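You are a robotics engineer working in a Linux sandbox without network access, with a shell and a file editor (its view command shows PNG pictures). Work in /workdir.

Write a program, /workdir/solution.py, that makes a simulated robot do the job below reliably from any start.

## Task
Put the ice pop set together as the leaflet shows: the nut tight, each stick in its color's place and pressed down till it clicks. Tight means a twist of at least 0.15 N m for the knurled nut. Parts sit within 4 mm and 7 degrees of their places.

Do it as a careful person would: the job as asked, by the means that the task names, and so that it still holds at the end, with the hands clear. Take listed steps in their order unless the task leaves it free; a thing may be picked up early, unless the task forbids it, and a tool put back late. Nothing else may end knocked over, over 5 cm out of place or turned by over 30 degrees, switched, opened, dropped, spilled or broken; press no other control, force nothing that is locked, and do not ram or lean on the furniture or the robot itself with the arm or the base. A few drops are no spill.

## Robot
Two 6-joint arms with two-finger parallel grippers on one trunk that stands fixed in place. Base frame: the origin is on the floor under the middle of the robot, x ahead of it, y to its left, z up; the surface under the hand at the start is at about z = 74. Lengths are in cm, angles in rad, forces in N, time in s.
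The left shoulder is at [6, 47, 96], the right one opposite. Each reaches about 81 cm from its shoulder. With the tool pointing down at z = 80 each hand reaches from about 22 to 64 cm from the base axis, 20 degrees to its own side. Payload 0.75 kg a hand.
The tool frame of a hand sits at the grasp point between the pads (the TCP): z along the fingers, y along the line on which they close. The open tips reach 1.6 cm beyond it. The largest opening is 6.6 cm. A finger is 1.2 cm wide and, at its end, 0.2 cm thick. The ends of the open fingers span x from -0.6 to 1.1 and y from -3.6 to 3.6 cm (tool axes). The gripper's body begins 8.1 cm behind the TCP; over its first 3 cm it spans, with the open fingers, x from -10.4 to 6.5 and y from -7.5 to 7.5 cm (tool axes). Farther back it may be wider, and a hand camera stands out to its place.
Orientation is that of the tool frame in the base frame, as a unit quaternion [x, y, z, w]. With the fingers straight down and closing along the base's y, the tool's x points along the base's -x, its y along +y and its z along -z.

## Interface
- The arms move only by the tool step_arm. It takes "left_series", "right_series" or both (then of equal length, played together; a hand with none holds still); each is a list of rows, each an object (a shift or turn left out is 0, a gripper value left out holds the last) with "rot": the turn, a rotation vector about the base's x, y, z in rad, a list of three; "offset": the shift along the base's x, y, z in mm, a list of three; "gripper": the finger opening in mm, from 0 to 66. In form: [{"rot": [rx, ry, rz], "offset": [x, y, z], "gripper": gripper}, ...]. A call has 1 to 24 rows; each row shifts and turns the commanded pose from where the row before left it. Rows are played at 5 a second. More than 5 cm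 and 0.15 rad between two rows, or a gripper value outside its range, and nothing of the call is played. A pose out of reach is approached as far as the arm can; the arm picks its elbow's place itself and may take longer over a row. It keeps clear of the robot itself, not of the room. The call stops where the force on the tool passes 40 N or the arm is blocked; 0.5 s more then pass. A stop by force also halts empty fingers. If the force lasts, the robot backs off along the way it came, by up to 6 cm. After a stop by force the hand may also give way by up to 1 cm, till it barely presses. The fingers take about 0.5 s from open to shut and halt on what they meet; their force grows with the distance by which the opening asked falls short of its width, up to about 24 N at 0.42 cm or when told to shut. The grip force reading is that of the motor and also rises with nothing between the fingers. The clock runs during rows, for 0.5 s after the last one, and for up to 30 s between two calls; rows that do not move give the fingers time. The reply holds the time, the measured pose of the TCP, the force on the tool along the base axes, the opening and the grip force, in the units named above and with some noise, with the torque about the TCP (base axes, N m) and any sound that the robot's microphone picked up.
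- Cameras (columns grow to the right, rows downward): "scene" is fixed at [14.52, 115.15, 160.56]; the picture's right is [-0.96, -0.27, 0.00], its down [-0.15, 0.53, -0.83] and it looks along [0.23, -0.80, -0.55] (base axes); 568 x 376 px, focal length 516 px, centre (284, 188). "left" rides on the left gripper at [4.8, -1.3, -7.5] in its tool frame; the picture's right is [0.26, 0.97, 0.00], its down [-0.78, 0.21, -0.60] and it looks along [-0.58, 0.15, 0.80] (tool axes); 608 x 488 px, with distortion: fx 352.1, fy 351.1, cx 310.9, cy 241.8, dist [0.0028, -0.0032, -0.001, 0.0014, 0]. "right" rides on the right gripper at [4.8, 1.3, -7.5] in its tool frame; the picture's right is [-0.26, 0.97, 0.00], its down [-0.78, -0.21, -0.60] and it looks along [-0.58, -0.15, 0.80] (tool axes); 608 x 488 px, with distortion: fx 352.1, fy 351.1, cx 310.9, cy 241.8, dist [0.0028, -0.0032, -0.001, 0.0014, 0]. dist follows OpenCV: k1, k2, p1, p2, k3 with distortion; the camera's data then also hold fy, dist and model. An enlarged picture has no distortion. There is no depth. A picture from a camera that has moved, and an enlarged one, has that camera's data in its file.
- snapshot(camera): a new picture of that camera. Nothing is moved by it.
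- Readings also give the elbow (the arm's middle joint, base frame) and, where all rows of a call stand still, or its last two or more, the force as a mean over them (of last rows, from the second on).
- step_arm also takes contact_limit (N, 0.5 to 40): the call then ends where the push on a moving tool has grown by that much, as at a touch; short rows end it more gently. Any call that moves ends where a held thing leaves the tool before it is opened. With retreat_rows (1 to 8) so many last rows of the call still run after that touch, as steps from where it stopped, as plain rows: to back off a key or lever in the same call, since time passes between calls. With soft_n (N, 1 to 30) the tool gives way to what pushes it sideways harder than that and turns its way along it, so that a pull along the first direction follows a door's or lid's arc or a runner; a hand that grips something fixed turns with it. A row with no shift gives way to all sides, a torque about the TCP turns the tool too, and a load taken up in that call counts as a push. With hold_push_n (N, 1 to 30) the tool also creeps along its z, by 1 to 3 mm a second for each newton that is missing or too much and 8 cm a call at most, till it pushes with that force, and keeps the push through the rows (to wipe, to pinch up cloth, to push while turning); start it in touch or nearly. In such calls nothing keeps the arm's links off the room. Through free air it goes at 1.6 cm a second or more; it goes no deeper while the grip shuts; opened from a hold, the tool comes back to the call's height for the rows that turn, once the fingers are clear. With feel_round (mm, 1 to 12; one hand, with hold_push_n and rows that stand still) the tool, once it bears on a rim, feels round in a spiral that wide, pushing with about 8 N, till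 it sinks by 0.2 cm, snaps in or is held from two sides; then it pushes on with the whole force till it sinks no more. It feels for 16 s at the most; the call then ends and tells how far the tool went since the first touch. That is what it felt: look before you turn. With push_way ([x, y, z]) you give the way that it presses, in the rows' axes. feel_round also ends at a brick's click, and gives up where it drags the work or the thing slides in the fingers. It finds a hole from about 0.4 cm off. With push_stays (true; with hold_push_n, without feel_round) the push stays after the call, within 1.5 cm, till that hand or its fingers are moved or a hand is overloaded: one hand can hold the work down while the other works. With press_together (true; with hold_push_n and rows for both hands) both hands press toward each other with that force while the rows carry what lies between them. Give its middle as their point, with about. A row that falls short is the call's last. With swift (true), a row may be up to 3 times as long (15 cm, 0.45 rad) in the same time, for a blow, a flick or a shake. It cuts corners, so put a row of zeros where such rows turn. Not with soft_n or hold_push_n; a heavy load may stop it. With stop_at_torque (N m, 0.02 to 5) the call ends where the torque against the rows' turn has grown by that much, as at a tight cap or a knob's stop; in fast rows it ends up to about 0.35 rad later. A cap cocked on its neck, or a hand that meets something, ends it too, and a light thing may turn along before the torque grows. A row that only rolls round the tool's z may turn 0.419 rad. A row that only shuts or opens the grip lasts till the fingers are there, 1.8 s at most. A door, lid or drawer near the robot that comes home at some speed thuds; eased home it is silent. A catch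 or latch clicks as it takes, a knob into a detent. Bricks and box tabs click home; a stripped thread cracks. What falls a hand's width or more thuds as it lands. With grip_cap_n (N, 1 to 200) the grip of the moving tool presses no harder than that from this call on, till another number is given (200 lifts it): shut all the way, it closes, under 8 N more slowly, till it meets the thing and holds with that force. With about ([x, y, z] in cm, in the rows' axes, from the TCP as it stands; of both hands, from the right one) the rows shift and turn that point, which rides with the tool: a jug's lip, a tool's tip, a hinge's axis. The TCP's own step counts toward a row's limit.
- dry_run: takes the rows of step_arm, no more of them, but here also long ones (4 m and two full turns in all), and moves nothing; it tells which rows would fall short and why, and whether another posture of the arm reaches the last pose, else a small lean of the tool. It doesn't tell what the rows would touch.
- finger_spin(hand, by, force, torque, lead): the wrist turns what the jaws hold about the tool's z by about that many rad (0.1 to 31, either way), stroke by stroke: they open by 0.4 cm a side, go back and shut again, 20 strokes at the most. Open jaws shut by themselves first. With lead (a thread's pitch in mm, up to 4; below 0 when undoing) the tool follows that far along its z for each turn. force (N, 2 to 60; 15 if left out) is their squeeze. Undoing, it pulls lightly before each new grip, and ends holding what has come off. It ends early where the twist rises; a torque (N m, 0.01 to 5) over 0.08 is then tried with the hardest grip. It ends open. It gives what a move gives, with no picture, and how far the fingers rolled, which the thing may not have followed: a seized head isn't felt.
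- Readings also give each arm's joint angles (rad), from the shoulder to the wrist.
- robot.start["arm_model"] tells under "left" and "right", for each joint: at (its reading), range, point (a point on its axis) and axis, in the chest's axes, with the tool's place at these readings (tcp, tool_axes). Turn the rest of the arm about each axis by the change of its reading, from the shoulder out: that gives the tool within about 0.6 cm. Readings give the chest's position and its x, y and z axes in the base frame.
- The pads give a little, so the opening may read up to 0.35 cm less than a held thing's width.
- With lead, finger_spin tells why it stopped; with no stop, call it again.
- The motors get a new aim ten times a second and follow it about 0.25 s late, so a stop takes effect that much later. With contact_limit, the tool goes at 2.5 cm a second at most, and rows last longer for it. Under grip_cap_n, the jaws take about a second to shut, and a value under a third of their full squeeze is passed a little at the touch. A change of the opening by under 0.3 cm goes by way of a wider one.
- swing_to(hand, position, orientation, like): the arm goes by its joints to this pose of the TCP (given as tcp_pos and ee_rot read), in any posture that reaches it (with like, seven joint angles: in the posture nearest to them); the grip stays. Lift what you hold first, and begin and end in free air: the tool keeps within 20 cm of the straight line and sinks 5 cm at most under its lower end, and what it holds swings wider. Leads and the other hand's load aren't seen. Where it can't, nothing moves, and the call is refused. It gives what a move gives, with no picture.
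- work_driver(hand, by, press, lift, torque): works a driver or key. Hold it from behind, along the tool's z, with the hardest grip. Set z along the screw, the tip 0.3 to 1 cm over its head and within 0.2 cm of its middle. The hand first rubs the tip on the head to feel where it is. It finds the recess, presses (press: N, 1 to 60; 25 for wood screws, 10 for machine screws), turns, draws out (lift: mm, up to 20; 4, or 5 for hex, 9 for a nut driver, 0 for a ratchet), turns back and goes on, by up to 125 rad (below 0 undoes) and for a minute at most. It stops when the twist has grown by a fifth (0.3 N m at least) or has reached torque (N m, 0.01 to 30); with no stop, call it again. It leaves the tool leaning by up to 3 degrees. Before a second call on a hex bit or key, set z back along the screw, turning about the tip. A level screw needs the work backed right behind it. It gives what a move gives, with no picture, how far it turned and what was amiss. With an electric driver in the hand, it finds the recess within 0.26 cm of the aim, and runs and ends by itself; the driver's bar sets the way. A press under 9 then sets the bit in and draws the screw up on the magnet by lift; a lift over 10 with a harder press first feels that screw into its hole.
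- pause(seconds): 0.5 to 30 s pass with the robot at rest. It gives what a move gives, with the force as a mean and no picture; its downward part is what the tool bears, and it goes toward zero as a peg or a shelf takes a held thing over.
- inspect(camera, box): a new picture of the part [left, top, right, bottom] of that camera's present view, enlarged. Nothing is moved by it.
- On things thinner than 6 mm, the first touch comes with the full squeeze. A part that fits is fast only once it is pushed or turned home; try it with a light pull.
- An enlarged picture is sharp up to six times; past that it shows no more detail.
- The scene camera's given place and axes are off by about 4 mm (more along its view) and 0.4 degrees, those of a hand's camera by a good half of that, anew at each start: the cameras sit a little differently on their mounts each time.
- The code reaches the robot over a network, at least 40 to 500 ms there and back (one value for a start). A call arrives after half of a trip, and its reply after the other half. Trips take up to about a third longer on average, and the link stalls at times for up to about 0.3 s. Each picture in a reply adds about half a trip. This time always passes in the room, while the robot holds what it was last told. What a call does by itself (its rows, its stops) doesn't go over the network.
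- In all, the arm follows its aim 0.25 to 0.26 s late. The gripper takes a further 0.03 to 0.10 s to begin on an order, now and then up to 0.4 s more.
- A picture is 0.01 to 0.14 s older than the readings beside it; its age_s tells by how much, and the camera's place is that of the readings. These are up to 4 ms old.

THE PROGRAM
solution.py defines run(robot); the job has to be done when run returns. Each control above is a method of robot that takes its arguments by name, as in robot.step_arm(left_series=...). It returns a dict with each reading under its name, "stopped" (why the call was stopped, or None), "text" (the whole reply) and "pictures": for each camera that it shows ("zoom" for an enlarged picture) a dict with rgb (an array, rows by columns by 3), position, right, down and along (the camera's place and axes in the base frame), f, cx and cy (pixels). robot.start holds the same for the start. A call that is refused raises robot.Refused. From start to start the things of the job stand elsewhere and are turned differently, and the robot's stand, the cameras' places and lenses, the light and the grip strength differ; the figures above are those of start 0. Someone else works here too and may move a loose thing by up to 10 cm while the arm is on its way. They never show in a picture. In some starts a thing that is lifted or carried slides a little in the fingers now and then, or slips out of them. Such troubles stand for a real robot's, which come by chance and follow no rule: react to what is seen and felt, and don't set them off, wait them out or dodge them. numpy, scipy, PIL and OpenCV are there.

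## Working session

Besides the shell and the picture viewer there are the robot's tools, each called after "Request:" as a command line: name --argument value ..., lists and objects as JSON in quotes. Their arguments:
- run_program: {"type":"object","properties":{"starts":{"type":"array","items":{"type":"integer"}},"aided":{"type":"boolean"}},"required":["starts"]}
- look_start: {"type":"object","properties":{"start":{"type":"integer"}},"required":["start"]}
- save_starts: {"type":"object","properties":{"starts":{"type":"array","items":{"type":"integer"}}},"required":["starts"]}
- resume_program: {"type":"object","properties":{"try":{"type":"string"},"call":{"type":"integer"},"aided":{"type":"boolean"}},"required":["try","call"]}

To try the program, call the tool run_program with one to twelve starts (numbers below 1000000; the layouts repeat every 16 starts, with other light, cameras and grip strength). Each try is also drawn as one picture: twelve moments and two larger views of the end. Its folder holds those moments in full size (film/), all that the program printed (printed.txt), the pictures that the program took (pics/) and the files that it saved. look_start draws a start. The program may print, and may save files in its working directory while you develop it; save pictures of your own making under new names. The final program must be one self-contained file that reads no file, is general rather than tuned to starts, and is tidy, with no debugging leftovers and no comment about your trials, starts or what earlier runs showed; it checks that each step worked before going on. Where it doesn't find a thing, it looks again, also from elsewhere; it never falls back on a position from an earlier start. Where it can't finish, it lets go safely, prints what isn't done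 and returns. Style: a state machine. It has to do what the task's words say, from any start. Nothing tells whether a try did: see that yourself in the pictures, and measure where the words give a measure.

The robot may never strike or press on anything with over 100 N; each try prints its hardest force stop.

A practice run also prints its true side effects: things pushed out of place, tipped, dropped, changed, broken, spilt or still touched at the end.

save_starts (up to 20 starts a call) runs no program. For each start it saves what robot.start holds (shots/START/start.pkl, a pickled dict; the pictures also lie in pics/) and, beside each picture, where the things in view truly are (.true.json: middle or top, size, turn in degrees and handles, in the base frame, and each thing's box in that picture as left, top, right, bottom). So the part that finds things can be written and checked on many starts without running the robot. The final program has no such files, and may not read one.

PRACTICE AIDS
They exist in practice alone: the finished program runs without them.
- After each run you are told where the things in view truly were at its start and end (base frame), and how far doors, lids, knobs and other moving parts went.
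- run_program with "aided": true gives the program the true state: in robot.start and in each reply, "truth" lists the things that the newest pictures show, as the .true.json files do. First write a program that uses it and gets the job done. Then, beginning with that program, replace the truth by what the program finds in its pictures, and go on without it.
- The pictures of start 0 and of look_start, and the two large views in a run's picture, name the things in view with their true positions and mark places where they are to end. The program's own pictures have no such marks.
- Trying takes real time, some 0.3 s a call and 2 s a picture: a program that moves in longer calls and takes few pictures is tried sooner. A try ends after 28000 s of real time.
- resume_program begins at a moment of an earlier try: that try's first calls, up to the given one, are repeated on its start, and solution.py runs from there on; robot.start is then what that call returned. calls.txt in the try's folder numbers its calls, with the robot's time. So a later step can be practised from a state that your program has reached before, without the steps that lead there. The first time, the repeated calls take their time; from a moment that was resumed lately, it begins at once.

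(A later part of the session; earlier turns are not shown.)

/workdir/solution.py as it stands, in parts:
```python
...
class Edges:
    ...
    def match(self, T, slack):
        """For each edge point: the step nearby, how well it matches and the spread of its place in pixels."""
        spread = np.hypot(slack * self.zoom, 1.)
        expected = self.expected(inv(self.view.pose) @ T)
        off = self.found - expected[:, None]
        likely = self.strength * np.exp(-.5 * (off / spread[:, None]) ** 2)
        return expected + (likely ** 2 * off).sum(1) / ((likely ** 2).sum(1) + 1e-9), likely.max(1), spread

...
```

Request:
run_program --starts '[0,2,4,5,7,8,12,13]' --aided true

```text
start 0: the program ran to its end; ended at 1530 s after 715 calls; force stops 0; side effects: none; picture: runs/016_start0/film.png
truly, at the start (base frame, cm): ice pop stand middle [52.6, 3.7, 78.3], turned -94.0 degrees; slotted frame middle [61.4, 29.0, 77.2], turned -90.0 degrees; ice pop mold middle [37.9, 22.9, 78.4], turned 29.0 degrees; ice pop mold middle [38.5, 36.4, 78.4], turned -153.0 degrees; ice pop mold middle [40.3, 11.2, 78.4], turned -59.0 degrees; ice pop mold middle [45.8, 46.5, 78.4], turned -64.0 degrees; ice pop mold middle [40.8, -1.7, 78.4], turned 83.0 degrees; ice pop mold middle [58.5, 45.0, 78.4], turned -137.0 degrees; knurled nut middle [38.4, -17.9, 74.8], turned 76.0 degrees; blue pop stick middle [70.7, -29.2, 76.8], turned -60.0 degrees; purple pop stick middle [69.0, -7.6, 76.2], turned 130.0 degrees; pink pop stick middle [35.5, -24.1, 75.8], turned -159.0 degrees; pink pop stick middle [38.5, -13.4, 76.8], turned -122.0 degrees; purple pop stick middle [37.5, -36.4, 76.8], turned -90.0 degrees; blue pop stick middle [65.6, -37.7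, 76.8], turned -129.0 degrees; stick drying board middle [52.7, -29.1, 77.2], turned -88.0 degrees
truly, at the end (base frame, cm): ice pop stand middle [43.3, 64.9, 78.3], turned 90.0 degrees; slotted frame middle [43.4, 64.9, 82.4], turned 90.0 degrees; ice pop mold middle [47.1, 64.7, 80.1], turned 90.0 degrees; ice pop mold middle [39.9, 58.2, 80.1], turned -90.0 degrees; ice pop mold middle [47.1, 58.3, 80.1], turned 90.0 degrees; blue pop stick middle [39.9, 58.2, 84.0], turned 90.0 degrees; purple pop stick middle [47.1, 64.7, 84.0], turned -90.0 degrees; pink pop stick middle [47.1, 58.2, 83.9], turned -90.0 degrees; purple pop stick middle [39.9, 64.8, 83.9], turned 90.0 degrees; purple t-shirt middle [48.9, -55.7, 77.1], its own corners (two of the hem, then the upper outer ends) [[43.3, -63.6, 74.2], [41.1, -46.2, 74.5], [48.0, -49.1, 74.1], [48.9, -57.9, 74.1]], the middle of its top edge [50.6, -48.3, 74.6], 19% lying open; pink ice cream ball middle [67.6, 59.0, 77.1], turned -20.0 degrees; stand pillar middle [66.6, 50.2, 78.9], turned -90.0 degrees

start 2: the program ran to its end; ended at 1209 s after 589 calls; force stops 0; side effects: none; picture: runs/016_start2/film.png
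truly, at the start (base frame, cm): ice pop stand middle [52.3, 5.8, 78.3], turned -11.0 degrees; slotted frame middle [56.4, 34.0, 77.2], turned -90.0 degrees; ice pop mold middle [32.9, 26.5, 78.4], turned 180.0 degrees; ice pop mold middle [33.6, 38.0, 78.4], turned -36.0 degrees; ice pop mold middle [34.2, 4.5, 78.4], turned -144.0 degrees; ice pop mold middle [55.9, 19.4, 78.4], turned -1.0 degrees; ice pop mold middle [51.9, 53.8, 78.4], turned 91.0 degrees; ice pop mold middle [34.7, 18.9, 78.4], turned 115.0 degrees; knurled nut middle [62.9, -10.8, 74.8], turned -110.0 degrees; blue pop stick middle [41.1, -1.1, 76.8], turned -9.0 degrees; purple pop stick middle [41.7, -8.9, 75.8], turned 25.0 degrees; pink pop stick middle [42.4, -28.0, 77.3], turned 35.0 degrees; pink pop stick middle [42.4, -17.9, 76.3], turned 167.0 degrees; purple pop stick middle [52.5, -40.0, 76.8], turned -24.0 degrees; blue pop stick middle [38.0, -23.8, 76.8], turned -64.0 degrees; mold drying board middle [49.6, 34.0, 75.5], turned -90.0 degrees
truly, at the end (base frame, cm): ice pop stand middle [46.5, 69.7, 78.3], turned -86.0 degrees; slotted frame middle [46.5, 69.8, 82.4], turned 94.0 degrees; ice pop mold middle [32.9, 26.5, 78.4], turned 180.0 degrees; ice pop mold middle [33.6, 38.0, 78.4], turned -36.0 degrees; ice pop mold middle [34.2, 4.5, 78.4], turned -144.0 degrees; ice pop mold middle [55.9, 19.4, 78.4], turned -1.0 degrees; ice pop mold middle [51.9, 53.8, 78.4], turned 91.0 degrees; ice pop mold middle [34.7, 18.9, 78.4], turned 115.0 degrees; blue pop stick middle [41.0, -1.2, 76.8], turned -9.0 degrees; purple pop stick middle [41.7, -8.9, 75.8], turned 25.0 degrees; pink pop stick middle [42.4, -17.9, 76.3], turned 167.0 degrees; purple t-shirt middle [43.9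, -50.7, 77.1], its own corners (two of the hem, then the upper outer ends) [[38.3, -58.6, 74.2], [36.1, -41.2, 74.5], [43.0, -44.1, 74.1], [43.9, -52.9, 74.1]], the middle of its top edge [45.7, -43.2, 74.6], 19% lying open; stand pillar middle [61.6, 55.2, 78.9], turned -90.0 degrees; pink ice cream ball middle [62.6, 64.0, 77.1], turned -20.0 degrees; stand pillar middle [66.8, 55.2, 78.9], turned -90.0 degrees; mold drying board middle [49.6, 34.0, 75.5], turned -90.0 degrees
FRAME: the stand is not where it was
SCREW: the nut is not on its stud
NUT: a part has not been found
NUT: a part has not been found
NUT: a part has not been found
NUT: a part has not been found

start 4: the program ran to its end; ended at 1139 s after 686 calls; force stops 0; side effects: none; picture: runs/016_start4/film.png
truly, at the start (base frame, cm): ice pop stand middle [54.9, 0.3, 78.3], turned -85.0 degrees; slotted frame middle [56.4, 29.0, 77.2], turned -90.0 degrees; ice pop mold middle [40.5, 10.8, 78.4], turned 134.0 degrees; ice pop mold middle [36.1, 42.3, 78.4], turned -167.0 degrees; ice pop mold middle [34.6, -1.9, 78.4], turned -70.0 degrees; ice pop mold middle [46.9, 47.2, 78.4], turned -84.0 degrees; ice pop mold middle [33.4, 26.0, 78.4], turned -81.0 degrees; ice pop mold middle [41.5, 2.2, 78.4], turned 167.0 degrees; blue pop stick middle [35.3, -27.2, 75.7], turned 92.0 degrees; purple pop stick middle [49.0, -44.4, 76.8], turned 62.0 degrees; pink pop stick middle [65.8, -32.3, 75.8], turned -112.0 degrees; pink pop stick middle [42.1, -19.5, 77.3], turned -134.0 degrees; purple pop stick middle [66.0, -25.0, 75.8], turned 114.0 degrees; blue pop stick middle [43.7, -28.4, 76.3], turned -151.0 degrees; purple t-shirt middle [43.9, -55.7, 77.0], its own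 corners (two of the hem, then the upper outer ends) [[38.3, -63.6, 74.2], [36.1, -46.2, 74.5], [43.1, -49.1, 74.1], [43.9, -57.9, 74.1]], the middle of its top edge [45.6, -48.5, 74.2], 19% lying open; mold drying board middle [49.6, 29.0, 75.5], turned -90.0 degrees
truly, at the end (base frame, cm): ice pop stand middle [40.3, 65.4, 78.3], turned 90.0 degrees; slotted frame middle [40.3, 65.4, 82.4], turned 90.0 degrees; ice pop mold middle [40.5, 10.8, 78.4], turned 134.0 degrees; ice pop mold middle [36.1, 42.3, 78.4], turned -167.0 degrees; ice pop mold middle [34.6, -1.9, 78.4], turned -70.0 degrees; ice pop mold middle [46.9, 47.2, 78.4], turned -84.0 degrees; ice pop mold middle [33.4, 26.0, 78.4], turned -81.0 degrees; ice pop mold middle [41.5, 2.2, 78.4], turned 167.0 degrees; knurled nut middle [40.9, 66.4, 82.9], turned -16.0 degrees; blue pop stick middle [35.3, -27.2, 75.7], turned 92.0 degrees; purple pop stick middle [49.0, -44.4, 76.8], turned 62.0 degrees; pink pop stick middle [42.7, -8.7, 75.8], turned -45.0 degrees; pink pop stick middle [42.1, -19.5, 77.3], turned -134.0 degrees; purple pop stick middle [66.0, -25.0, 75.8], turned 114.0 degrees; blue pop stick middle [43.7, -28.4, 76.3], turned -151.0 degrees; purple t-shirt middle [43.9, -55.7, 77.0], its own corners (two of the hem, then the upper outer ends) [[38.3, -63.6, 74.2], [36.1, -46.2, 74.5], [43.1, -49.1, 74.1], [43.9, -57.9, 74.1]], the middle of its top edge [45.6, -48.5, 74.2], 19% lying open
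FRAME: the frame did not go over the pins
FRAME: the frame did not go over the pins
TIGHTEN: the nut is not on its stud
NUT: a part has not been found
NUT: a part has not been found
NUT: a part has not been found

start 5: the program ran to its end; ended at 1721 s after 995 calls; force stops 0; side effects: none; picture: runs/016_start5/film.png
truly, at the start (base frame, cm): ice pop stand middle [48.1, -8.3, 78.3], turned -92.0 degrees; slotted frame middle [51.4, 19.0, 77.2], turned -90.0 degrees; ice pop mold middle [27.7, 33.1, 78.4], turned 26.0 degrees; ice pop mold middle [27.7, -0.3, 78.4], turned -90.0 degrees; ice pop mold middle [29.0, 17.2, 78.4], turned -2.0 degrees; ice pop mold middle [40.6, 26.2, 78.9], turned -90.0 degrees; ice pop mold middle [42.5, 37.8, 78.4], turned 150.0 degrees; ice pop mold middle [36.4, 1.3, 78.4], turned 119.0 degrees; knurled nut middle [57.2, -37.5, 74.8], turned -27.0 degrees; blue pop stick middle [39.8, -35.2, 77.3], turned -62.0 degrees; purple pop stick middle [56.4, -13.5, 76.8], turned -109.0 degrees; pink pop stick middle [27.9, -41.8, 76.8], turned -95.0 degrees; pink pop stick middle [32.3, -23.3, 76.8], turned -102.0 degrees; purple pop stick middle [39.7, -21.1, 75.8], turned 16.0 degrees; blue pop stick middle [42.4, -52.8, 75.8], turned -129.0 degrees; mold drying board middle [44.6, 19.0, 75.5], turned -90.0 degrees
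truly, at the end (base frame, cm): ice pop stand middle [44.1, 62.1, 78.3], turned 74.0 degrees; slotted frame middle [44.1, 62.1, 82.4], turned 74.0 degrees; ice pop mold middle [38.9, 56.7, 80.1], turned 74.0 degrees; ice pop mold middle [45.8, 54.9, 80.1], turned 75.0 degrees; blue pop stick middle [39.0, 56.7, 84.0], turned 74.0 degrees; purple pop stick middle [47.6, 61.1, 83.9], turned 74.0 degrees; pink pop stick middle [45.7, 54.8, 83.9], turned -106.0 degrees; pink pop stick middle [42.4, 69.5, 83.9], turned 74.0 degrees; purple pop stick middle [40.7, 63.2, 83.9], turned 74.0 degrees; blue pop stick middle [49.3, 67.5, 83.9], turned -105.0 degrees; purple t-shirt middle [38.9, -65.7, 77.1], its own corners (two of the hem, then the upper outer ends) [[33.3, -73.6, 74.2], [31.2, -56.2, 74.5], [38.0, -59.1, 74.1], [38.9, -67.8, 74.1]], the middle of its top edge [40.7, -58.2, 74.6], 19% lying open; pink ice cream ball middle [57.6, 49.0, 77.1], turned -20.0 degrees; stick drying board middle [43.6, -37.0, 77.2], turned -90.0 degrees; stand pillar middle [56.6, 40.2, 78.9], turned -90.0 degrees; checked dishcloth middle [65.1, -65.0, 74.2], its own corners [[51.4, -52.1, 74.1], [51.3, -78.1, 74.1], [79.0, -78.6, 74.1], [78.5, -51.4, 74.1]], 97% lying open; purple ice cream ball middle [64.6, 49.0, 77.1], turned 120.0 degrees
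FRAME: the stand is not where it was
FRAME: the frame did not go over the pins
FRAME: the frame is not where it was

start 7: the program ran to its end; ended at 980 s after 592 calls; force stops 0; side effects: none; picture: runs/016_start7/film.png
truly, at the start (base frame, cm): ice pop stand middle [44.6, 5.9, 78.3], turned 117.0 degrees; slotted frame middle [51.4, 34.0, 77.2], turned -90.0 degrees; ice pop mold middle [28.5, 37.9, 78.4], turned -123.0 degrees; ice pop mold middle [28.2, 46.7, 78.4], turned -7.0 degrees; ice pop mold middle [27.1, 27.6, 75.5], turned 33.0 degrees; ice pop mold middle [35.5, 49.4, 78.4], turned -105.0 degrees; ice pop mold middle [40.6, 34.0, 78.9], turned -90.0 degrees; ice pop mold middle [60.4, 9.7, 78.4], turned -52.0 degrees; knurled nut middle [36.9, -14.6, 75.3], turned -15.0 degrees; blue pop stick middle [57.7, -28.0, 75.8], turned -83.0 degrees; purple pop stick middle [65.2, -22.9, 76.8], turned -1.0 degrees; pink pop stick middle [42.4, -40.0, 75.8], turned -59.0 degrees; pink pop stick middle [32.7, -29.9, 76.8], turned -67.0 degrees; purple pop stick middle [58.2, -16.1, 76.8], turned 91.0 degrees; blue pop stick middle [27.3, -11.8, 76.8], turned 100.0 degrees; stick drying board middle [43.6, -22.0, 77.2], turned -90.0 degrees
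truly, at the end (base frame, cm): ice pop stand middle [37.3, 69.4, 78.3], turned -90.0 degrees; slotted frame middle [37.3, 69.3, 82.4], turned 90.0 degrees; ice pop mold middle [28.5, 37.9, 78.4], turned -123.0 degrees; ice pop mold middle [28.2, 46.7, 78.4], turned -7.0 degrees; ice pop mold middle [27.1, 27.6, 75.5], turned 33.0 degrees; ice pop mold middle [35.5, 49.4, 78.4], turned -105.0 degrees; ice pop mold middle [40.6, 34.0, 78.9], turned -90.0 degrees; ice pop mold middle [60.4, 9.7, 78.4], turned -52.0 degrees; knurled nut middle [36.8, 68.2, 83.1], turned -174.0 degrees; blue pop stick middle [57.7, -28.0, 75.8], turned -83.0 degrees; purple pop stick middle [65.2, -22.9, 76.8], turned -1.0 degrees; pink pop stick middle [42.4, -40.0, 75.8], turned -59.0 degrees; pink pop stick middle [32.7, -29.9, 76.8], turned -67.0 degrees; purple pop stick middle [58.2, -16.1, 76.8], turned 91.0 degrees; blue pop stick middle [27.3, -11.8, 76.8], turned 100.0 degrees; purple t-shirt middle [38.9, -50.7, 77.1], its own corners (two of the hem, then the upper outer ends) [[33.3, -58.6, 74.2], [31.1, -41.2, 74.5], [38.0, -44.1, 74.1], [38.9, -52.9, 74.1]], the middle of its top edge [40.7, -43.3, 74.6], 18% lying open
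STAND: the stand is not where it was
TIGHTEN: the nut is not on its stud
NUT: a part has not been found
NUT: a part has not been found
NUT: a part has not been found
NUT: a part has not been found

start 8: the program did not end by itself; ended at 942 s after 467 calls; force stops 1, the hardest at 40 N; side effects: none; picture: runs/016_start8/film.png
truly, at the start (base frame, cm): ice pop stand middle [52.6, 5.5, 78.3], turned -90.0 degrees; slotted frame middle [56.4, 34.0, 77.2], turned -90.0 degrees; ice pop mold middle [36.0, 18.6, 78.4], turned 2.0 degrees; ice pop mold middle [34.2, 32.5, 78.4], turned -96.0 degrees; ice pop mold middle [40.1, 12.5, 78.4], turned -95.0 degrees; ice pop mold middle [41.0, 50.8, 75.5], turned -7.0 degrees; ice pop mold middle [49.0, 51.9, 78.4], turned 66.0 degrees; ice pop mold middle [42.4, -0.1, 78.4], turned 104.0 degrees; knurled nut middle [34.2, -11.4, 74.8], turned 109.0 degrees; blue pop stick middle [65.3, -33.8, 75.8], turned -100.0 degrees; pink pop stick middle [38.3, -30.9, 76.8], turned -180.0 degrees; pink pop stick middle [61.5, -1.1, 76.7], turned -168.0 degrees; purple pop stick middle [68.5, -20.3, 76.8], turned -38.0 degrees; blue pop stick middle [44.0, -24.1, 77.3], turned -26.0 degrees; stick drying board middle [48.6, -22.0, 77.2], turned -90.0 degrees; mold drying board middle [49.6, 34.0, 75.5], turned -90.0 degrees
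truly, at the end (base frame, cm): ice pop stand middle [39.9, 71.3, 78.3], turned 90.0 degrees; slotted frame middle [39.8, 71.4, 82.4], turned 90.0 degrees; ice pop mold middle [36.0, 18.6, 78.4], turned 2.0 degrees; ice pop mold middle [34.2, 32.4, 78.4], turned -96.0 degrees; ice pop mold middle [40.1, 12.5, 78.4], turned -95.0 degrees; ice pop mold middle [41.0, 50.8, 75.5], turned -7.0 degrees; ice pop mold middle [49.0, 51.9, 78.4], turned 66.0 degrees; ice pop mold middle [42.4, -0.1, 78.4], turned 104.0 degrees; knurled nut middle [39.7, 70.2, 83.1], turned 125.0 degrees; blue pop stick middle [65.3, -33.8, 75.8], turned -100.0 degrees; purple pop stick middle [45.8, -40.7, 75.9], turned -16.0 degrees; pink pop stick middle [38.3, -30.9, 76.8], turned -180.0 degrees; pink pop stick middle [36.5, -16.9, 76.2], turned 126.0 degrees; purple pop stick middle [68.5, -20.3, 76.8], turned -38.0 degrees; blue pop stick middle [44.0, -24.1, 77.3], turned -26.0 degrees; purple t-shirt middle [43.9, -50.6, 77.0], its own corners (two of the hem, then the upper outer ends) [[38.3, -58.6, 74.2], [36.2, -41.1, 74.5], [43.1, -44.1, 74.1], [43.9, -52.9, 74.1]], the middle of its top edge [45.8, -43.2, 74.4], 19% lying open
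STAND: the stick did not stay where it was put
STAND: stopped in row 2 (left hand): the force on the tool passed its limit at 40 N (the readings are from after the stop); the commanded pose is now the measured one
TIGHTEN: the nut is not on its stud

start 12: the program ran to its end; ended at 1282 s after 752 calls; force stops 0; side effects: none; picture: runs/016_start12/film.png
truly, at the start (base frame, cm): ice pop stand middle [56.2, 14.3, 78.3], turned -125.0 degrees; slotted frame middle [56.4, 44.0, 77.2], turned -90.0 degrees; ice pop mold middle [45.0, 61.2, 75.5], turned 18.0 degrees; ice pop mold middle [33.8, 38.7, 78.4], turned -64.0 degrees; ice pop mold middle [35.6, 63.9, 78.4], turned -171.0 degrees; ice pop mold middle [37.7, 21.2, 78.4], turned -30.0 degrees; ice pop mold middle [32.3, 30.4, 78.4], turned -74.0 degrees; ice pop mold middle [32.7, 49.2, 78.4], turned -92.0 degrees; knurled nut middle [38.5, -23.8, 74.8], turned 174.0 degrees; blue pop stick middle [36.0, 10.2, 76.8], turned 116.0 degrees; purple pop stick middle [32.1, -2.9, 76.8], turned -91.0 degrees; pink pop stick middle [45.6, -11.2, 76.3], turned 106.0 degrees; pink pop stick middle [68.4, -24.8, 76.8], turned -14.0 degrees; purple pop stick middle [51.4, -23.3, 80.3], turned -135.0 degrees; blue pop stick middle [67.9, -10.9, 76.8], turned 28.0 degrees; stick drying board middle [48.6, -12.0, 77.2], turned -90.0 degrees
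truly, at the end (base frame, cm): ice pop stand middle [43.1, 73.9, 78.3], turned -176.0 degrees; slotted frame middle [43.1, 73.9, 82.4], turned 4.0 degrees; ice pop mold middle [43.2, 70.3, 80.1], turned -176.0 degrees; ice pop mold middle [36.8, 70.0, 80.1], turned 3.0 degrees; ice pop mold middle [42.7, 77.6, 80.1], turned -176.0 degrees; ice pop mold middle [50.0, 70.8, 80.1], turned 4.0 degrees; ice pop mold middle [49.5, 78.0, 80.1], turned 4.0 degrees; ice pop mold middle [36.4, 77.2, 80.1], turned -176.0 degrees; blue pop stick middle [50.0, 70.8, 84.0], turned -175.0 degrees; purple pop stick middle [43.3, 70.2, 83.9], turned 4.0 degrees; pink pop stick middle [49.4, 77.9, 84.0], turned -176.0 degrees; pink pop stick middle [36.9, 69.9, 83.9], turned -176.0 degrees; purple pop stick middle [42.8, 77.6, 83.9], turned 4.0 degrees; blue pop stick middle [36.4, 77.2, 83.9], turned 4.0 degrees; mold drying board middle [49.6, 44.0, 75.5], turned -90.0 degrees; stand pillar middle [61.6, 65.2, 78.9], turned -90.0 degrees

start 13: the program ran to its end; ended at 1094 s after 601 calls; force stops 0; side effects: none; picture: runs/016_start13/film.png
truly, at the start (base frame, cm): ice pop stand middle [40.1, 6.6, 78.3], turned -107.0 degrees; slotted frame middle [51.4, 34.0, 77.2], turned -90.0 degrees; ice pop mold middle [28.4, 39.1, 78.4], turned 78.0 degrees; ice pop mold middle [34.6, 34.0, 78.9], turned -90.0 degrees; ice pop mold middle [28.6, 23.6, 78.4], turned 16.0 degrees; ice pop mold middle [34.7, 51.2, 78.4], turned 63.0 degrees; ice pop mold middle [40.6, 34.0, 78.9], turned -90.0 degrees; ice pop mold middle [59.7, 9.9, 78.4], turned 136.0 degrees; knurled nut middle [32.3, -19.8, 74.8], turned 147.0 degrees; blue pop stick middle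 [58.6, -7.4, 76.8], turned 90.0 degrees; purple pop stick middle [59.9, 0.3, 76.8], turned -22.0 degrees; pink pop stick middle [36.7, -41.0, 75.6], turned 67.0 degrees; pink pop stick middle [68.2, -22.1, 76.8], turned -6.0 degrees; purple pop stick middle [35.7, -23.7, 76.4], turned -88.0 degrees; blue pop stick middle [35.2, -6.6, 76.7], turned 102.0 degrees; stick drying board middle [44.2, -20.3, 77.2], turned -88.0 degrees
truly, at the end (base frame, cm): ice pop stand middle [36.5, 70.8, 78.3], turned -90.0 degrees; slotted frame middle [36.5, 70.8, 82.4], turned 89.0 degrees; ice pop mold middle [28.4, 39.1, 78.4], turned 78.0 degrees; ice pop mold middle [34.6, 34.0, 78.9], turned -90.0 degrees; ice pop mold middle [28.6, 23.6, 78.4], turned 16.0 degrees; ice pop mold middle [34.7, 51.2, 78.4], turned 63.0 degrees; ice pop mold middle [40.6, 34.0, 78.9], turned -90.0 degrees; ice pop mold middle [59.7, 9.9, 78.4], turned 136.0 degrees; blue pop stick middle [58.6, -7.4, 76.8], turned 90.0 degrees; purple pop stick middle [59.9, 0.3, 76.8], turned -22.0 degrees; pink pop stick middle [36.7, -41.0, 75.6], turned 67.0 degrees; pink pop stick middle [68.2, -22.1, 76.8], turned -6.0 degrees; purple pop stick middle [35.7, -23.7, 76.4], turned -88.0 degrees; blue pop stick middle [44.0, -37.0, 76.8], turned -15.0 degrees; purple t-shirt middle [38.9, -50.6, 77.0], its own corners (two of the hem, then the upper outer ends) [[33.3, -58.6, 74.2], [31.1, -41.2, 74.5], [38.1, -44.1, 74.1], [38.9, -52.8, 74.1]], the middle of its top edge [40.7, -43.6, 74.2], 19% lying open; pink ice cream ball middle [57.6, 64.0, 77.1], turned -20.0 degrees
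SCREW: the nut is not on its stud
NUT: a part has not been found
NUT: a part has not been found
NUT: a part has not been found
NUT: a part has not been found
NUT: a part has not been found
```

```bash
cd /workdir; for s in 0 5 12 2 4 7 8 13; do echo "== $s"; grep -n "nut\|stroke\|tighten" runs/016_start$s/trace.txt | grep -v "found\|stock\|locate nut\|again\|put nut" | cut -d: -f2- | sed -n '1,200p' | awk '/take nut/{next} {print}' | cut -c1-150 | sed -n '4,22p'; done; tail -5 runs/016_start8/trace.txt; cat runs/016_start8/printed.txt; ls runs/016_start8
```

```text
== 0
[158] seize nut [37.93  3.54 74.91] left top 2.30 tilt 0.00 then 0.09 cost 0.04 [0.  0.  3.5]
[168] grip nut top 2.30 2.26 [ 0.01 -0.02  0.15] [ 0.18 -0.06  0.19] [ 0.83  0.73  0.08 -0.3   0.06 -0.14]
[170] load nut 0.64 6.67 [ 0.    0.   -0.   -0.06  0.03  0.13] 2.26
[173] load nut 0.59 6.84 [-0.   -0.01  0.   -0.09 -0.02  0.11] 2.25
[177] nut down [-0.22 -0.7   0.6  -0.05 -0.02  0.48] [0.8, 0.1, 5.3]
[178] nut started [-0.01 -0.15  0.26] [0.6, 1.6, 3.0] 0.02
[189] stroke True 2.69 [ 0.08 -0.02  1.85] [-8.1, -4.6, 8.8] 0.02
[196] stroke True 2.69 [0.08 0.07 1.84] [-6.9, -2.7, 7.8] 0.01
[203] stroke True 2.70 [0.1  0.09 1.79] [-2.4, -0.7, 7.6] 0.03
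[212] stroke True 2.69 [0.16 0.06 1.84] [-5.8, -2.6, 4.5] 0.03
[223] stroke True 2.68 [0.01 0.13 1.87] [2.8, 1.3, -0.6] 0.06
[233] stroke False 2.37 [0.06 0.05 1.76] [-1.0, -1.1, 0.1] -0.18
[236] nut height 0.73 [-0.01  0.   -0.04]
[252] tighten [0.   0.21 0.16 0.21 0.12 0.28 0.34 0.34 0.39] [-7.8, -5.1, 22.0]
[633] check nut 0.73 38.22 [ 1.96 -1.69  0.13 -0.04  0.03  0.13]
== 5
[496] seize nut [35.35  2.22 74.89] left top 2.30 tilt 0.00 then 0.27 cost 0.05 [0.  0.  3.5]
[503] grip nut top 2.30 2.29 [ 0.04 -0.06  0.09] [ 0.01  0.04 -0.09] [-0.08  0.   -0.04  0.02 -0.08 -0.02]
[505] load nut 0.69 6.96 [ 0.    0.01 -0.   -0.08  0.03  0.19] 2.29
[508] load nut 0.66 7.06 [ 0.   -0.01  0.    0.08 -0.03 -0.03] 2.29
[513] nut down [ 0.08  0.05 -0.05 -0.08  0.08  0.43] [-0.8, -1.4, 1.5]
[514] nut started [-0.11  0.02  0.29] [0.6, -1.0, 5.3] 0.06
[525] stroke True 2.69 [ 0.34 -0.06  2.02] [0.7, -0.1, 0.0] -0.03
[534] stroke True 2.69 [0.33 0.01 2.16] [-1.2, 0.4, 0.1] -0.01
[543] stroke True 2.68 [ 0.1  -0.04  1.85] [0.7, 0.3, -0.3] 0.08
[553] stroke True 2.69 [0.03 0.   1.87] [-0.3, 0.2, 0.3] 0.03
[561] stroke True 2.67 [ 0.1  -0.06  1.94] [-0.9, -0.1, 2.3] 0.07
[568] stroke True 2.67 [0.26 0.11 1.94] [-1.9, -0.3, 2.6] 0.16
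[577] stroke False -2.63 [0.04 0.   1.98] [0.2, -0.7, 2.7] -0.15
[580] nut height 0.75 [ 0.01 -0.    0.04]
[604] tighten [0.   0.29 0.26 0.22 0.3  0.28 0.25 0.25 0.23 0.24 0.21 0.15 0.21 0.22 0.22 0.27 0.36 0.38] [-4.9, -2.7, 21.1]
[913] check nut 0.77 34.90 [ 2.02 -0.86 -0.02  0.02  0.03  0.07]
== 12
[153] seize nut [42.27  9.47 74.79] left top 2.30 tilt 0.00 then 0.09 cost 0.09 [0.  0.  3.5]
[162] grip nut top 2.30 2.23 [-0.01  0.04  0.06] [0.14 0.02 0.03] [ 0.02  0.34 -0.16 -0.14 -0.02 -0.11]
[164] load nut 0.68 6.48 [-0.    0.    0.   -0.08  0.11  0.09] 2.23
[167] load nut 0.66 6.40 [ 0.01  0.01  0.   -0.04 -0.08  0.04] 2.23
[170] nut down [-0.13  0.16  0.12 -0.08  0.06  0.48] [-0.5, -0.4, 3.2]
[171] nut started [-0.02 -0.11  0.34] [0.2, -0.9, 2.2] 0.06
[182] stroke True 2.69 [0.08 0.1  1.7 ] [-7.2, -6.6, 7.7] 0.06
[191] stroke True 2.69 [0.12 0.01 1.92] [-2.1, -2.8, 6.8] -0.01
[201] stroke True 2.70 [0.25 0.17 1.84] [-3.6, -4.1, 6.4] 0.05
[211] stroke True 2.70 [0.33 0.24 1.97] [-0.6, 1.0, 2.8] 0.02
[220] stroke True 2.69 [0.4  0.16 1.88] [-1.7, -0.8, 0.2] -0.01
[231] stroke True 2.68 [ 0.03 -0.08  1.81] [-0.6, -1.3, 5.9] 0.15
[240] stroke False -2.52 [ 0.1  -0.15  1.86] [-1.1, -0.7, 0.7] -0.02
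[243] nut height 0.67 [ 0.01 -0.02 -0.01]
[279] tighten [0.   0.21 0.22 0.27 0.32 0.31 0.29 0.25 0.23 0.21 0.19 0.19 0.16 0.14 0.14 0.18 0.19 0.26 0.27 0.24 0.24 0.16 0.2  0.29 0.38 0.33] [-4.
[670] check nut 0.77 35.81 [-0.67 -1.43  0.17  0.02 -0.06  0.1 ]
== 2
[237] seize nut [44.11  6.7  74.82] left top 2.30 tilt 0.00 then 0.15 cost 0.10 [0.  0.  3.5]
[245] grip nut top 2.30 2.32 [-0.04 -0.02 -0.18] [ 0.03 -0.07 -0.13] [0.16 0.27 0.08 0.   0.04 0.13]
[247] load nut 0.66 7.37 [ 0.    0.   -0.   -0.11  0.1   0.  ] 2.32
[250] load nut 0.64 6.87 [ 0.    0.    0.    0.05 -0.08  0.02] 2.32
[253] nut down [-0.02 -0.31  0.12  0.19 -0.07  0.85] [-0.1, -1.4, 13.2]
[254] nut started [ 0.4  -0.2   0.89] [-1.2, -2.8, 10.2] 0.06
[265] TROUBLE the nut is not on its stud
== 4
[406] seize nut [31.85  8.04 74.83] left top 2.30 tilt 0.00 then 0.14 cost 0.08 [0.  0.  3.5]
[415] grip nut top 2.30 2.27 [0.04 0.03 0.09] [ 0.03 -0.01  0.21] [-0.12  0.12 -0.18 -0.04  0.01 -0.21]
[417] load nut 0.67 6.81 [ 0.01  0.01 -0.   -0.14  0.1   0.12] 2.27
[421] load nut 0.67 6.58 [-0.   -0.    0.    0.03 -0.1  -0.  ] 2.27
[424] nut down [ 0.29 -0.4   0.34  0.14  0.11  0.85] [-1.2, -1.9, 14.0]
[425] nut started [ 0.54 -0.12  0.8 ] [1.2, -1.8, 13.7] 0.05
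[438] stroke False -2.32 [ 0.34 -0.09  1.89] [-1.8, -0.6, 4.4] -0.13
[441] nut height 0.09 [-0. -0.  1.]
[441] TROUBLE the nut is not on its stud
== 7
[234] seize nut [37.64  6.   74.8 ] left top 2.30 tilt 0.00 then 0.37 cost 0.08 [0.  0.  3.5]
[242] grip nut top 2.30 2.30 [-0.    0.11  0.01] [ 0.07 -0.01 -0.04] [ 0.24  0.11  0.12 -0.13  0.15 -0.17]
[244] load nut 0.67 6.86 [ 0.    0.01  0.   -0.    0.04  0.13] 2.30
[247] load nut 0.68 6.52 [-0.   -0.    0.    0.06  0.02  0.02] 2.22
[253] nut down [ 0.38 -0.21 -0.3   0.18  0.13  0.82] [0.7, 0.9, 11.4]
[254] nut started [ 0.55 -0.19  0.83] [1.7, -1.1, 13.0] 0.07
[264] stroke False 0.02 [ 0.44 -0.33  1.79] [-1.5, 0.1, 4.8] -0.03
[267] nut height 0.18 [ 0.   -0.   -0.03]
[267] TROUBLE the nut is not on its stud
== 8
[352] seize nut [47.23 15.48 74.85] left top 2.30 tilt 0.00 then 0.23 cost 0.06 [0.  0.  3.5]
[358] grip nut top 2.30 2.27 [0.03 0.01 0.07] [-0.01  0.01 -0.07] [ 0.12 -0.04 -0.26  0.1  -0.08  0.12]
[360] load nut 0.72 6.95 [ 0.    0.    0.   -0.18  0.04  0.14] 2.27
[363] load nut 0.67 6.86 [-0.   -0.    0.   -0.04  0.   -0.09] 2.27
[368] nut down [ 0.41 -0.58  0.05  0.13  0.13  0.89] [-0.2, 0.6, 11.9]
[369] nut started [ 0.27 -0.01  0.89] [-0.3, -0.3, 7.4] 0.00
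[379] stroke False -0.25 [ 0.24 -0.6   1.76] [-2.0, -1.4, 3.4] -0.04
[382] nut height 0.08 [-0.    0.   -0.06]
[382] TROUBLE the nut is not on its stud
== 13
[168] seize nut [37.78  6.41 74.86] left top 2.30 tilt 0.00 then 0.19 cost 0.04 [0.  0.  3.5]
[176] grip nut top 2.30 2.30 [-0.   -0.03 -0.22] [-0.02  0.06 -0.09] [-0.66 -0.59  0.21  0.    0.02 -0.04]
[178] load nut 0.69 6.85 [ 0.    0.   -0.   -0.07 -0.02  0.28] 2.30
[181] load nut 0.66 7.12 [ 0.    0.    0.   -0.02  0.04 -0.02] 2.32
[185] nut down [ 0.25 -0.44 -0.31  0.26 -0.13  0.81] [0.0, 0.2, 9.8]
[186] nut started [ 0.3  -0.28  0.64] [-0.4, -0.7, 7.6] 0.01
[197] TROUBLE the nut is not on its stud
[467] stock stick 0.72 197.30
[467] stock nut 0.20 46.81
[467] found nut 0.32 82.19 [ 33.95 -45.51  75.16]
[467] found nut 0.28 93.02 [ 38.93 -61.12  74.39]
[467] found nut 0.27 89.12 [ 38.71 -61.06  75.52]
STAND: the stick did not stay where it was put
STAND: stopped in row 2 (left hand): the force on the tool passed its limit at 40 N (the readings are from after the stop); the commanded pose is now the measured one
TIGHTEN: the nut is not on its stud
calls.txt
film
film.png
pics
printed.txt
solution.py
trace.txt
```

```bash
cd /workdir; free -m; cat /sys/fs/cgroup/memory.max /sys/fs/cgroup/memory.events /sys/fs/cgroup/memory.peak 2>/dev/null; dmesg 2>/dev/null | tail -3; tail -3 runs/016_start8/calls.txt; for s in 0 2 5; do tail -1 runs/016_start$s/trace.txt; done; grep -v "found\|stock" runs/016_start5/trace.txt | awk '/STATE FRAME/{p=1} p' | sed -n '1,48p' | cut -c1-160
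```

```text
               total        used        free      shared  buff/cache   available
Mem:            3984         341        3595          13         275        3643
Swap:              0           0           0
465 937.2 s step_arm
466 937.5 s snapshot
467 941.4 s step_arm
[715] real 1466.54 cpu 103.89
[589] real 1150.66 cpu 120.66
[995] real 1606.74 cpu 160.78
[146] STATE FRAME clock 279.10 cpu 84.37
[150] locate stand 0.07 157.09 [-0.   -0.04 89.36 -0.14 -0.38  0.  ]
[150] TROUBLE the stand is not where it was
[150] STATE RECOVER clock 286.90 cpu 85.68
[153] STATE SURVEY clock 294.00 cpu 85.73
[233] STATE STAND clock 418.00 cpu 94.46
[233] STATE FRAME clock 418.00 cpu 94.46
[237] locate stand 0.75 157.95 [-0.09 -0.02 -0.07  0.01 -0.02 -0.02]
[237] seize frame [51.38 19.68 77.19] left middle 4.40 tilt 0.09 then 0.18 cost 0.08 [0.  0.  3.5]
[240] locate frame 0.84 86.22 [-0.11 -0.06 -0.03  0.03 -0.03  0.01]
[245] grip frame middle 4.40 4.19 [ 0.04  0.06 -0.  ] [-0.11 -0.07  0.06] [ 0.12  0.35  0.41  0.08  0.09 -0.17]
[247] load frame 0.80 56.56 [-0.45  0.   -0.48  0.05 -0.01 -0.05] 4.19
[250] load frame 0.74 56.97 [ 0.13 -0.04  0.04  0.04  0.02  0.12] 4.19
[251] lower 2.10 [ 0.26 -0.07  0.17 -0.   -0.01 -0.11]
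[252] frame down [-0.09 -0.16  0.06  0.12  0.05  0.59]
[252] TROUBLE the frame did not go over the pins
[252] STATE RECOVER clock 459.40 cpu 95.07
[255] lower 0.80 [ 0.09  0.02  0.2   0.15 -0.03 -0.11]
[256] put frame [51.4  19.65 75.95] 0.09
[263] again frame 0.88 [-0.01 -0.22 -0.14 -0.46  0.03  0.01]
[264] STATE SURVEY clock 486.60 cpu 95.52
[344] STATE STAND clock 610.30 cpu 100.24
[344] STATE FRAME clock 610.30 cpu 100.24
[348] locate stand 0.75 153.99 [-0.09 -0.05 -0.07 -0.   -0.02 -0.03]
[348] seize frame [50.95 19.69 77.2 ] left middle 4.40 tilt 0.14 then 0.13 cost 0.08 [0.  0.  3.5]
[351] locate frame 0.83 86.30 [-0.03 -0.05 -0.09 -0.02  0.   -0.03]
[356] grip frame middle 4.40 4.28 [-0.07 -0.07  0.12] [ 0.06 -0.05 -0.03] [ 0.05  0.29 -0.03 -0.03  0.03 -0.03]
[358] load frame 0.79 57.20 [ 0.19 -0.13 -0.29 -0.03 -0.03 -0.14] 4.21
[361] load frame 0.75 57.11 [-0.05  0.01 -0.02 -0.01  0.06  0.04] 4.21
[365] lower 2.10 [ 0.46 -0.86 -0.07  0.    0.06 -0.07]
[366] frame down [-0.06 -0.04 -0.48  0.17  0.03  0.41]
[369] locate frame 0.12 82.50 [-0.19  0.   90.    0.53  0.22 -0.02]
[369] TROUBLE the frame is not where it was
[369] STATE RECOVER clock 653.60 cpu 101.62
[372] STATE SURVEY clock 660.60 cpu 101.67
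[452] STATE STAND clock 784.00 cpu 106.25
[452] STATE FRAME clock 784.00 cpu 106.25
[456] locate stand 0.91 49.62 [ 0.05 -0.08 -0.08  0.01 -0.06  0.01]
[456] seize frame [44.65 63.16 82.83] left middle 4.40 tilt 2.91 then 0.09 cost 0.09 [0.  0.  3.5]
[458] locate frame 0.79 84.89 [ 0.07 -0.01 -0.09 -0.01 -0.07 -0.01]
[463] grip frame middle 4.40 4.26 [ 0.04 -0.01  0.03] [0.05 0.03 0.  ] [-0.08  0.07  0.24 -0.11 -0.   -0.07]
[465] load frame 0.75 56.62 [-1.67  0.25 -0.47 -0.06  0.01 -0.06] 4.26
[467] load frame 0.76 56.75 [ 0.05 -0.   -0.03  0.01 -0.02  0.04] 4.26
[472] lower 2.10 [ 0.14 -0.51 -0.14 -0.04  0.01 -0.  ]
[473] frame down [ 0.14 -0.12  0.28  0.14  0.04  0.46]
[476] locate frame 0.57 81.96 [-0.38  0.14 -0.19 -0.01  0.11  0.02]
[476] STATE FRAME clock 816.20 cpu 106.86
[476] STATE NUT clock 816.20 cpu 106.86
```

```bash
cd /workdir; grep -A3 "frame down" runs/016*/trace.txt runs/014*/trace.txt | grep "frame down\|locate" | cut -c6-130; grep -h "mold down" runs/016*/trace.txt | cut -c1-100 | head -20; grep -h "press" runs/016*/trace.txt | cut -c1-110
```

```text
016_start0/trace.txt:[135] frame down [ 0.06  0.02  0.28  0.05 -0.04  0.08]
016_start0/trace.txt-[138] locate frame 0.76 81.50 [ 0.05 -0.02  0.26  0.01  0.    0.  ]
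016_start12/trace.txt:[126] frame down [ 0.43  0.06 -0.21 -0.09 -0.04 -0.02]
016_start12/trace.txt-[129] locate frame 0.77 84.56 [ 0.05 -0.07 -0.28 -0.09 -0.03  0.03]
016_start13/trace.txt:[142] frame down [-0.1  -0.19  0.25  0.02  0.01 -0.08]
016_start13/trace.txt-[145] locate frame 0.75 80.14 [ 0.07 -0.06  0.02  0.03  0.01 -0.01]
016_start2/trace.txt:[214] frame down [ 0.22 -0.19 -0.1   0.1   0.04  0.01]
016_start2/trace.txt-[217] locate frame 0.77 81.02 [ 0.06 -0.   -0.02  0.03  0.03 -0.01]
016_start4/trace.txt:[135] frame down [ 0.59 -0.45  0.37  0.24  0.24  0.77]
016_start4/trace.txt:[251] frame down [ 0.71 -1.51 -0.45  0.77  0.15  1.07]
016_start4/trace.txt:[366] frame down [ 0.28 -0.22  0.07 -0.01  0.07 -0.05]
016_start4/trace.txt-[369] locate frame 0.77 81.08 [ 0.06  0.   -0.01 -0.07  0.03  0.01]
016_start5/trace.txt:[252] frame down [-0.09 -0.16  0.06  0.12  0.05  0.59]
016_start5/trace.txt:[366] frame down [-0.06 -0.04 -0.48  0.17  0.03  0.41]
016_start5/trace.txt-[369] locate frame 0.12 82.50 [-0.19  0.   90.    0.53  0.22 -0.02]
016_start5/trace.txt:[473] frame down [ 0.14 -0.12  0.28  0.14  0.04  0.46]
016_start5/trace.txt-[476] locate frame 0.57 81.96 [-0.38  0.14 -0.19 -0.01  0.11  0.02]
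016_start7/trace.txt:[211] frame down [-0.13 -0.02  0.    0.07  0.02 -0.1 ]
016_start7/trace.txt-[214] locate frame 0.76 80.41 [ 0.17 -0.   -0.01  0.06  0.07  0.03]
016_start8/trace.txt:[326] frame down [ 0.26 -0.19  0.24  0.03  0.08 -0.01]
016_start8/trace.txt-[329] locate frame 0.77 81.07 [0.08 0.   0.18 0.01 0.06 0.03]
014_start0/trace.txt:[124] frame down [-0.22 -0.12 -0.09 -0.04 -0.    0.01]
014_start0/trace.txt-[128] locate frame 0.80 81.51 [-0.02  0.04 -0.11 -0.05  0.03  0.04]
014_start10/trace.txt:[125] frame down [-0.17 -0.19  0.35 -0.02  0.01 -0.03]
014_start10/trace.txt-[129] locate frame 0.79 85.04 [ 0.07  0.04  0.36 -0.01  0.02  0.01]
014_start11/trace.txt:[126] frame down [ 0.03 -0.11  0.14  0.05  0.01 -0.01]
014_start11/trace.txt-[130] locate frame 0.82 82.38 [0.08 0.02 0.16 0.01 0.04 0.06]
014_start3/trace.txt:[167] frame down [-0.06 -0.    0.1  -0.03  0.08 -0.09]
014_start3/trace.txt-[171] locate frame 0.83 82.81 [ 0.06 -0.04 -0.05  0.02  0.05  0.02]
014_start9/trace.txt:[145] frame down [-0.09 -0.17  0.17  0.08  0.11  0.03]
014_start9/trace.txt-[149] locate frame 0.80 83.38 [-0.01  0.03  0.08  0.1   0.06  0.01]
[270] mold down [ 0.01 -0.06 -0.18  0.08 -0.04  0.11]
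[291] mold down [ 0.23 -0.26  0.29  0.09  0.19  0.24]
[308] mold down [-0.33 -0.07  0.07  0.1  -0.   -0.06]
[327] mold down [ 0.25 -0.11 -0.    0.09  0.05  0.03]
[344] mold down [ 0.19 -0.1   0.25  0.03 -0.03  0.03]
[363] mold down [-0.07 -0.13 -0.31  0.01 -0.02 -0.01]
[300] mold down [ 0.05 -0.    0.09  0.06  0.05 -0.13]
[320] mold down [ 0.37  0.01  0.03  0.    0.06 -0.13]
[337] mold down [ 0.05  0.19 -0.07 -0.02  0.13 -0.01]
[357] mold down [-0.02  0.07  0.03  0.21  0.05  0.13]
[377] mold down [ 0.14 -0.11  0.09 -0.04  0.11 -0.06]
[421] mold down [ 0.17 -0.33  0.06  0.1   0.    0.47]
[624] mold down [ 0.17 -0.21  0.08  0.05  0.03 -0.02]
[643] mold down [-0.09 -0.16 -0.05 -0.02 -0.05 -0.09]
[658] mold down [ 0.12 -0.05  0.1  -0.09 -0.06 -0.09]
[678] mold down [ 0.15 -0.34 -0.12  0.12  0.08  0.03]
[695] mold down [ 0.31 -0.36  0.38 -0.02  0.1  -0.01]
[710] mold down [ 0.17 -0.38  0.1   0.02  0.03  0.  ]
[401] press False [ 0.29 -0.86 -0.08  0.28  0.11  0.47] [-0.3, -0.7, 10.3]
[402] press True [ 0.26 -0.82 -0.18  0.25  0.09  0.19] [-1.0, -1.6, 11.7]
[434] press False [ 0.17 -0.65  0.    0.1   0.04  0.3 ] [0.4, 0.4, 12.0]
[435] press False [ 0.33 -0.84  0.07  0.19  0.11  0.19] [-1.1, 0.4, 13.4]
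[436] press False [ 0.6  -1.42  0.41  0.28  0.27  0.22] [-3.0, 0.6, 16.4]
[437] press True [ 0.61 -0.88  0.21  0.21  0.22 -0.25] [-2.0, 0.4, 17.1]
[473] press True [ 0.45 -0.81 -0.11  0.2   0.16  0.15] [-1.6, -0.2, 9.5]
[510] press False [ 0.33 -0.47  0.4   0.12  0.14  0.38] [-0.4, -1.6, 9.3]
[511] press False [ 0.32 -0.47  0.37  0.09  0.12  0.14] [-1.2, -2.4, 11.1]
[512] press True [ 0.66 -0.69  0.28  0.16  0.13 -0.05] [-4.1, -3.3, 13.9]
[550] press True [ 0.16 -0.69 -0.25  0.11  0.09  0.12] [-2.9, -0.7, 7.9]
[609] press False [ 0.14 -0.72  0.04  0.27 -0.07  0.32] [-1.4, 0.0, 19.8]
[610] press False [ 0.17 -1.05 -0.15  0.31 -0.09  0.29] [-4.0, -0.2, 24.0]
[611] press False [ 0.12 -1.28 -0.22  0.23 -0.09  0.06] [-7.3, -2.6, 22.6]
[612] press False [ 0.28 -1.44 -0.1   0.34 -0.1  -0.05] [-6.6, -2.2, 22.0]
[622] press True [-0.04 -0.64  0.13  0.2  -0.09  0.09] [-1.5, 2.4, 11.3]
[455] press True [ 0.56 -0.38 -0.32 -0.03  0.09  0.15] [-0.9, 1.2, 12.8]
[495] press True [ 0.33 -0.53 -0.09  0.14  0.1   0.06] [1.0, 1.0, 9.6]
[528] press True [ 0.41 -0.57 -0.09  0.05  0.16  0.02] [0.1, -1.3, 9.5]
[563] press False [ 0.35 -1.06 -0.03  0.36  0.02  0.54] [-3.1, -0.3, 11.2]
[564] press False [ 0.42 -1.22 -0.04  0.42  0.05  0.54] [-5.3, -3.5, 11.8]
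[565] press True [ 0.59 -0.76 -0.1   0.23  0.11  0.11] [-8.9, -2.9, 10.4]
[601] press True [ 0.59 -0.44 -0.14  0.18  0.11 -0.02] [-4.6, -4.2, 9.0]
[658] press False [ 0.31 -0.12 -0.14 -0.04 -0.    0.07] [1.8, -1.0, 8.1]
[659] press True [ 0.44 -0.31 -0.17  0.01  0.03 -0.01] [1.6, -1.3, 8.6]
[741] press True [ 0.31 -0.18 -0.21  0.14  0.12  0.17] [-2.2, -0.2, 9.1]
[773] press True [-0.05 -0.39 -0.16  0.1   0.    0.04] [-1.7, -1.0, 20.7]
[805] press True [ 0.29 -0.54 -0.08  0.1   0.04  0.22] [-2.3, 1.3, 15.4]
[837] press True [ 0.03 -0.3  -0.24  0.01 -0.01 -0.01] [0.1, -1.2, 17.3]
[867] press True [ 0.11 -0.77  0.02 -0.01 -0.03  0.1 ] [-0.3, -0.3, 12.8]
[902] press True [-0.02 -0.87 -0.18  0.15 -0.11  0.34] [-4.5, 1.0, 17.9]
```

```bash
cd /workdir; grep -B3 "nut down" runs/016_start7/trace.txt; grep -B2 "frame down" runs/016_start4/trace.txt | head -3; cat > exp/e7.py <<'E'
import numpy as np, re
def run(robot):
    def show(tag,r):
        ex=[l for l in r['text'].split('\n') if not re.match(r'clock|(left|right)_(tcp|ee|ft|mom|grip|fing|joint|elb|mean)|chest|taken|(left|right) joints allow|[\d.]+ times',l)]
        print(tag,r['clock'],np.round(np.array(r['left_tcp_pos'])-p0,2),r['left_ft_force'],r['left_gripper_width'],r['stopped'],' | '.join(ex))
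    s=robot.start; p0=np.array(s['left_tcp_pos']); q0=s['left_ee_rot']
    for off in [(0,0),(2,0),(-2,0),(0,2.5),(-2,-3)]:
        show('at',robot.step_arm(left_series=[{'offset':[*off,-3]},{}]))
        show('feel',robot.step_arm(left_series=[{}]*3,hold_push_n=8,feel_round=5))
        show('still',robot.step_arm(left_series=[{}]*3))
        robot.step_arm(left_series=[{'offset':[0,0,8]}]*3)
        r=robot.swing_to(hand='left',position=(p0+[0,0,1.5]).tolist(),orientation=q0,like=s['left_joint angles'])
        for k in range(2): r=robot.step_arm(left_series=[{'offset':((p0-r['left_tcp_pos'])*10).tolist()},{}])
E
cp exp/e7.py solution.py
```

```text
[247] load nut 0.68 6.52 [-0.   -0.    0.    0.06  0.02  0.02] 2.22
[247] locate frame 0.73 67.49 [-0.02 -0.    0.01  0.06  0.05  0.01]
[252] lower 1.60 [ 0.07 -0.17  0.14 -0.04 -0.1   0.02]
[253] nut down [ 0.38 -0.21 -0.3   0.18  0.13  0.82] [0.7, 0.9, 11.4]
[129] load frame 0.77 55.01 [ 0.13 -0.04  0.06 -0.05  0.03 -0.01] 4.17
[134] lower 2.10 [-0.27 -0.09  0.1  -0.02 -0.15 -0.01]
[135] frame down [ 0.59 -0.45  0.37  0.24  0.24  0.77]
```

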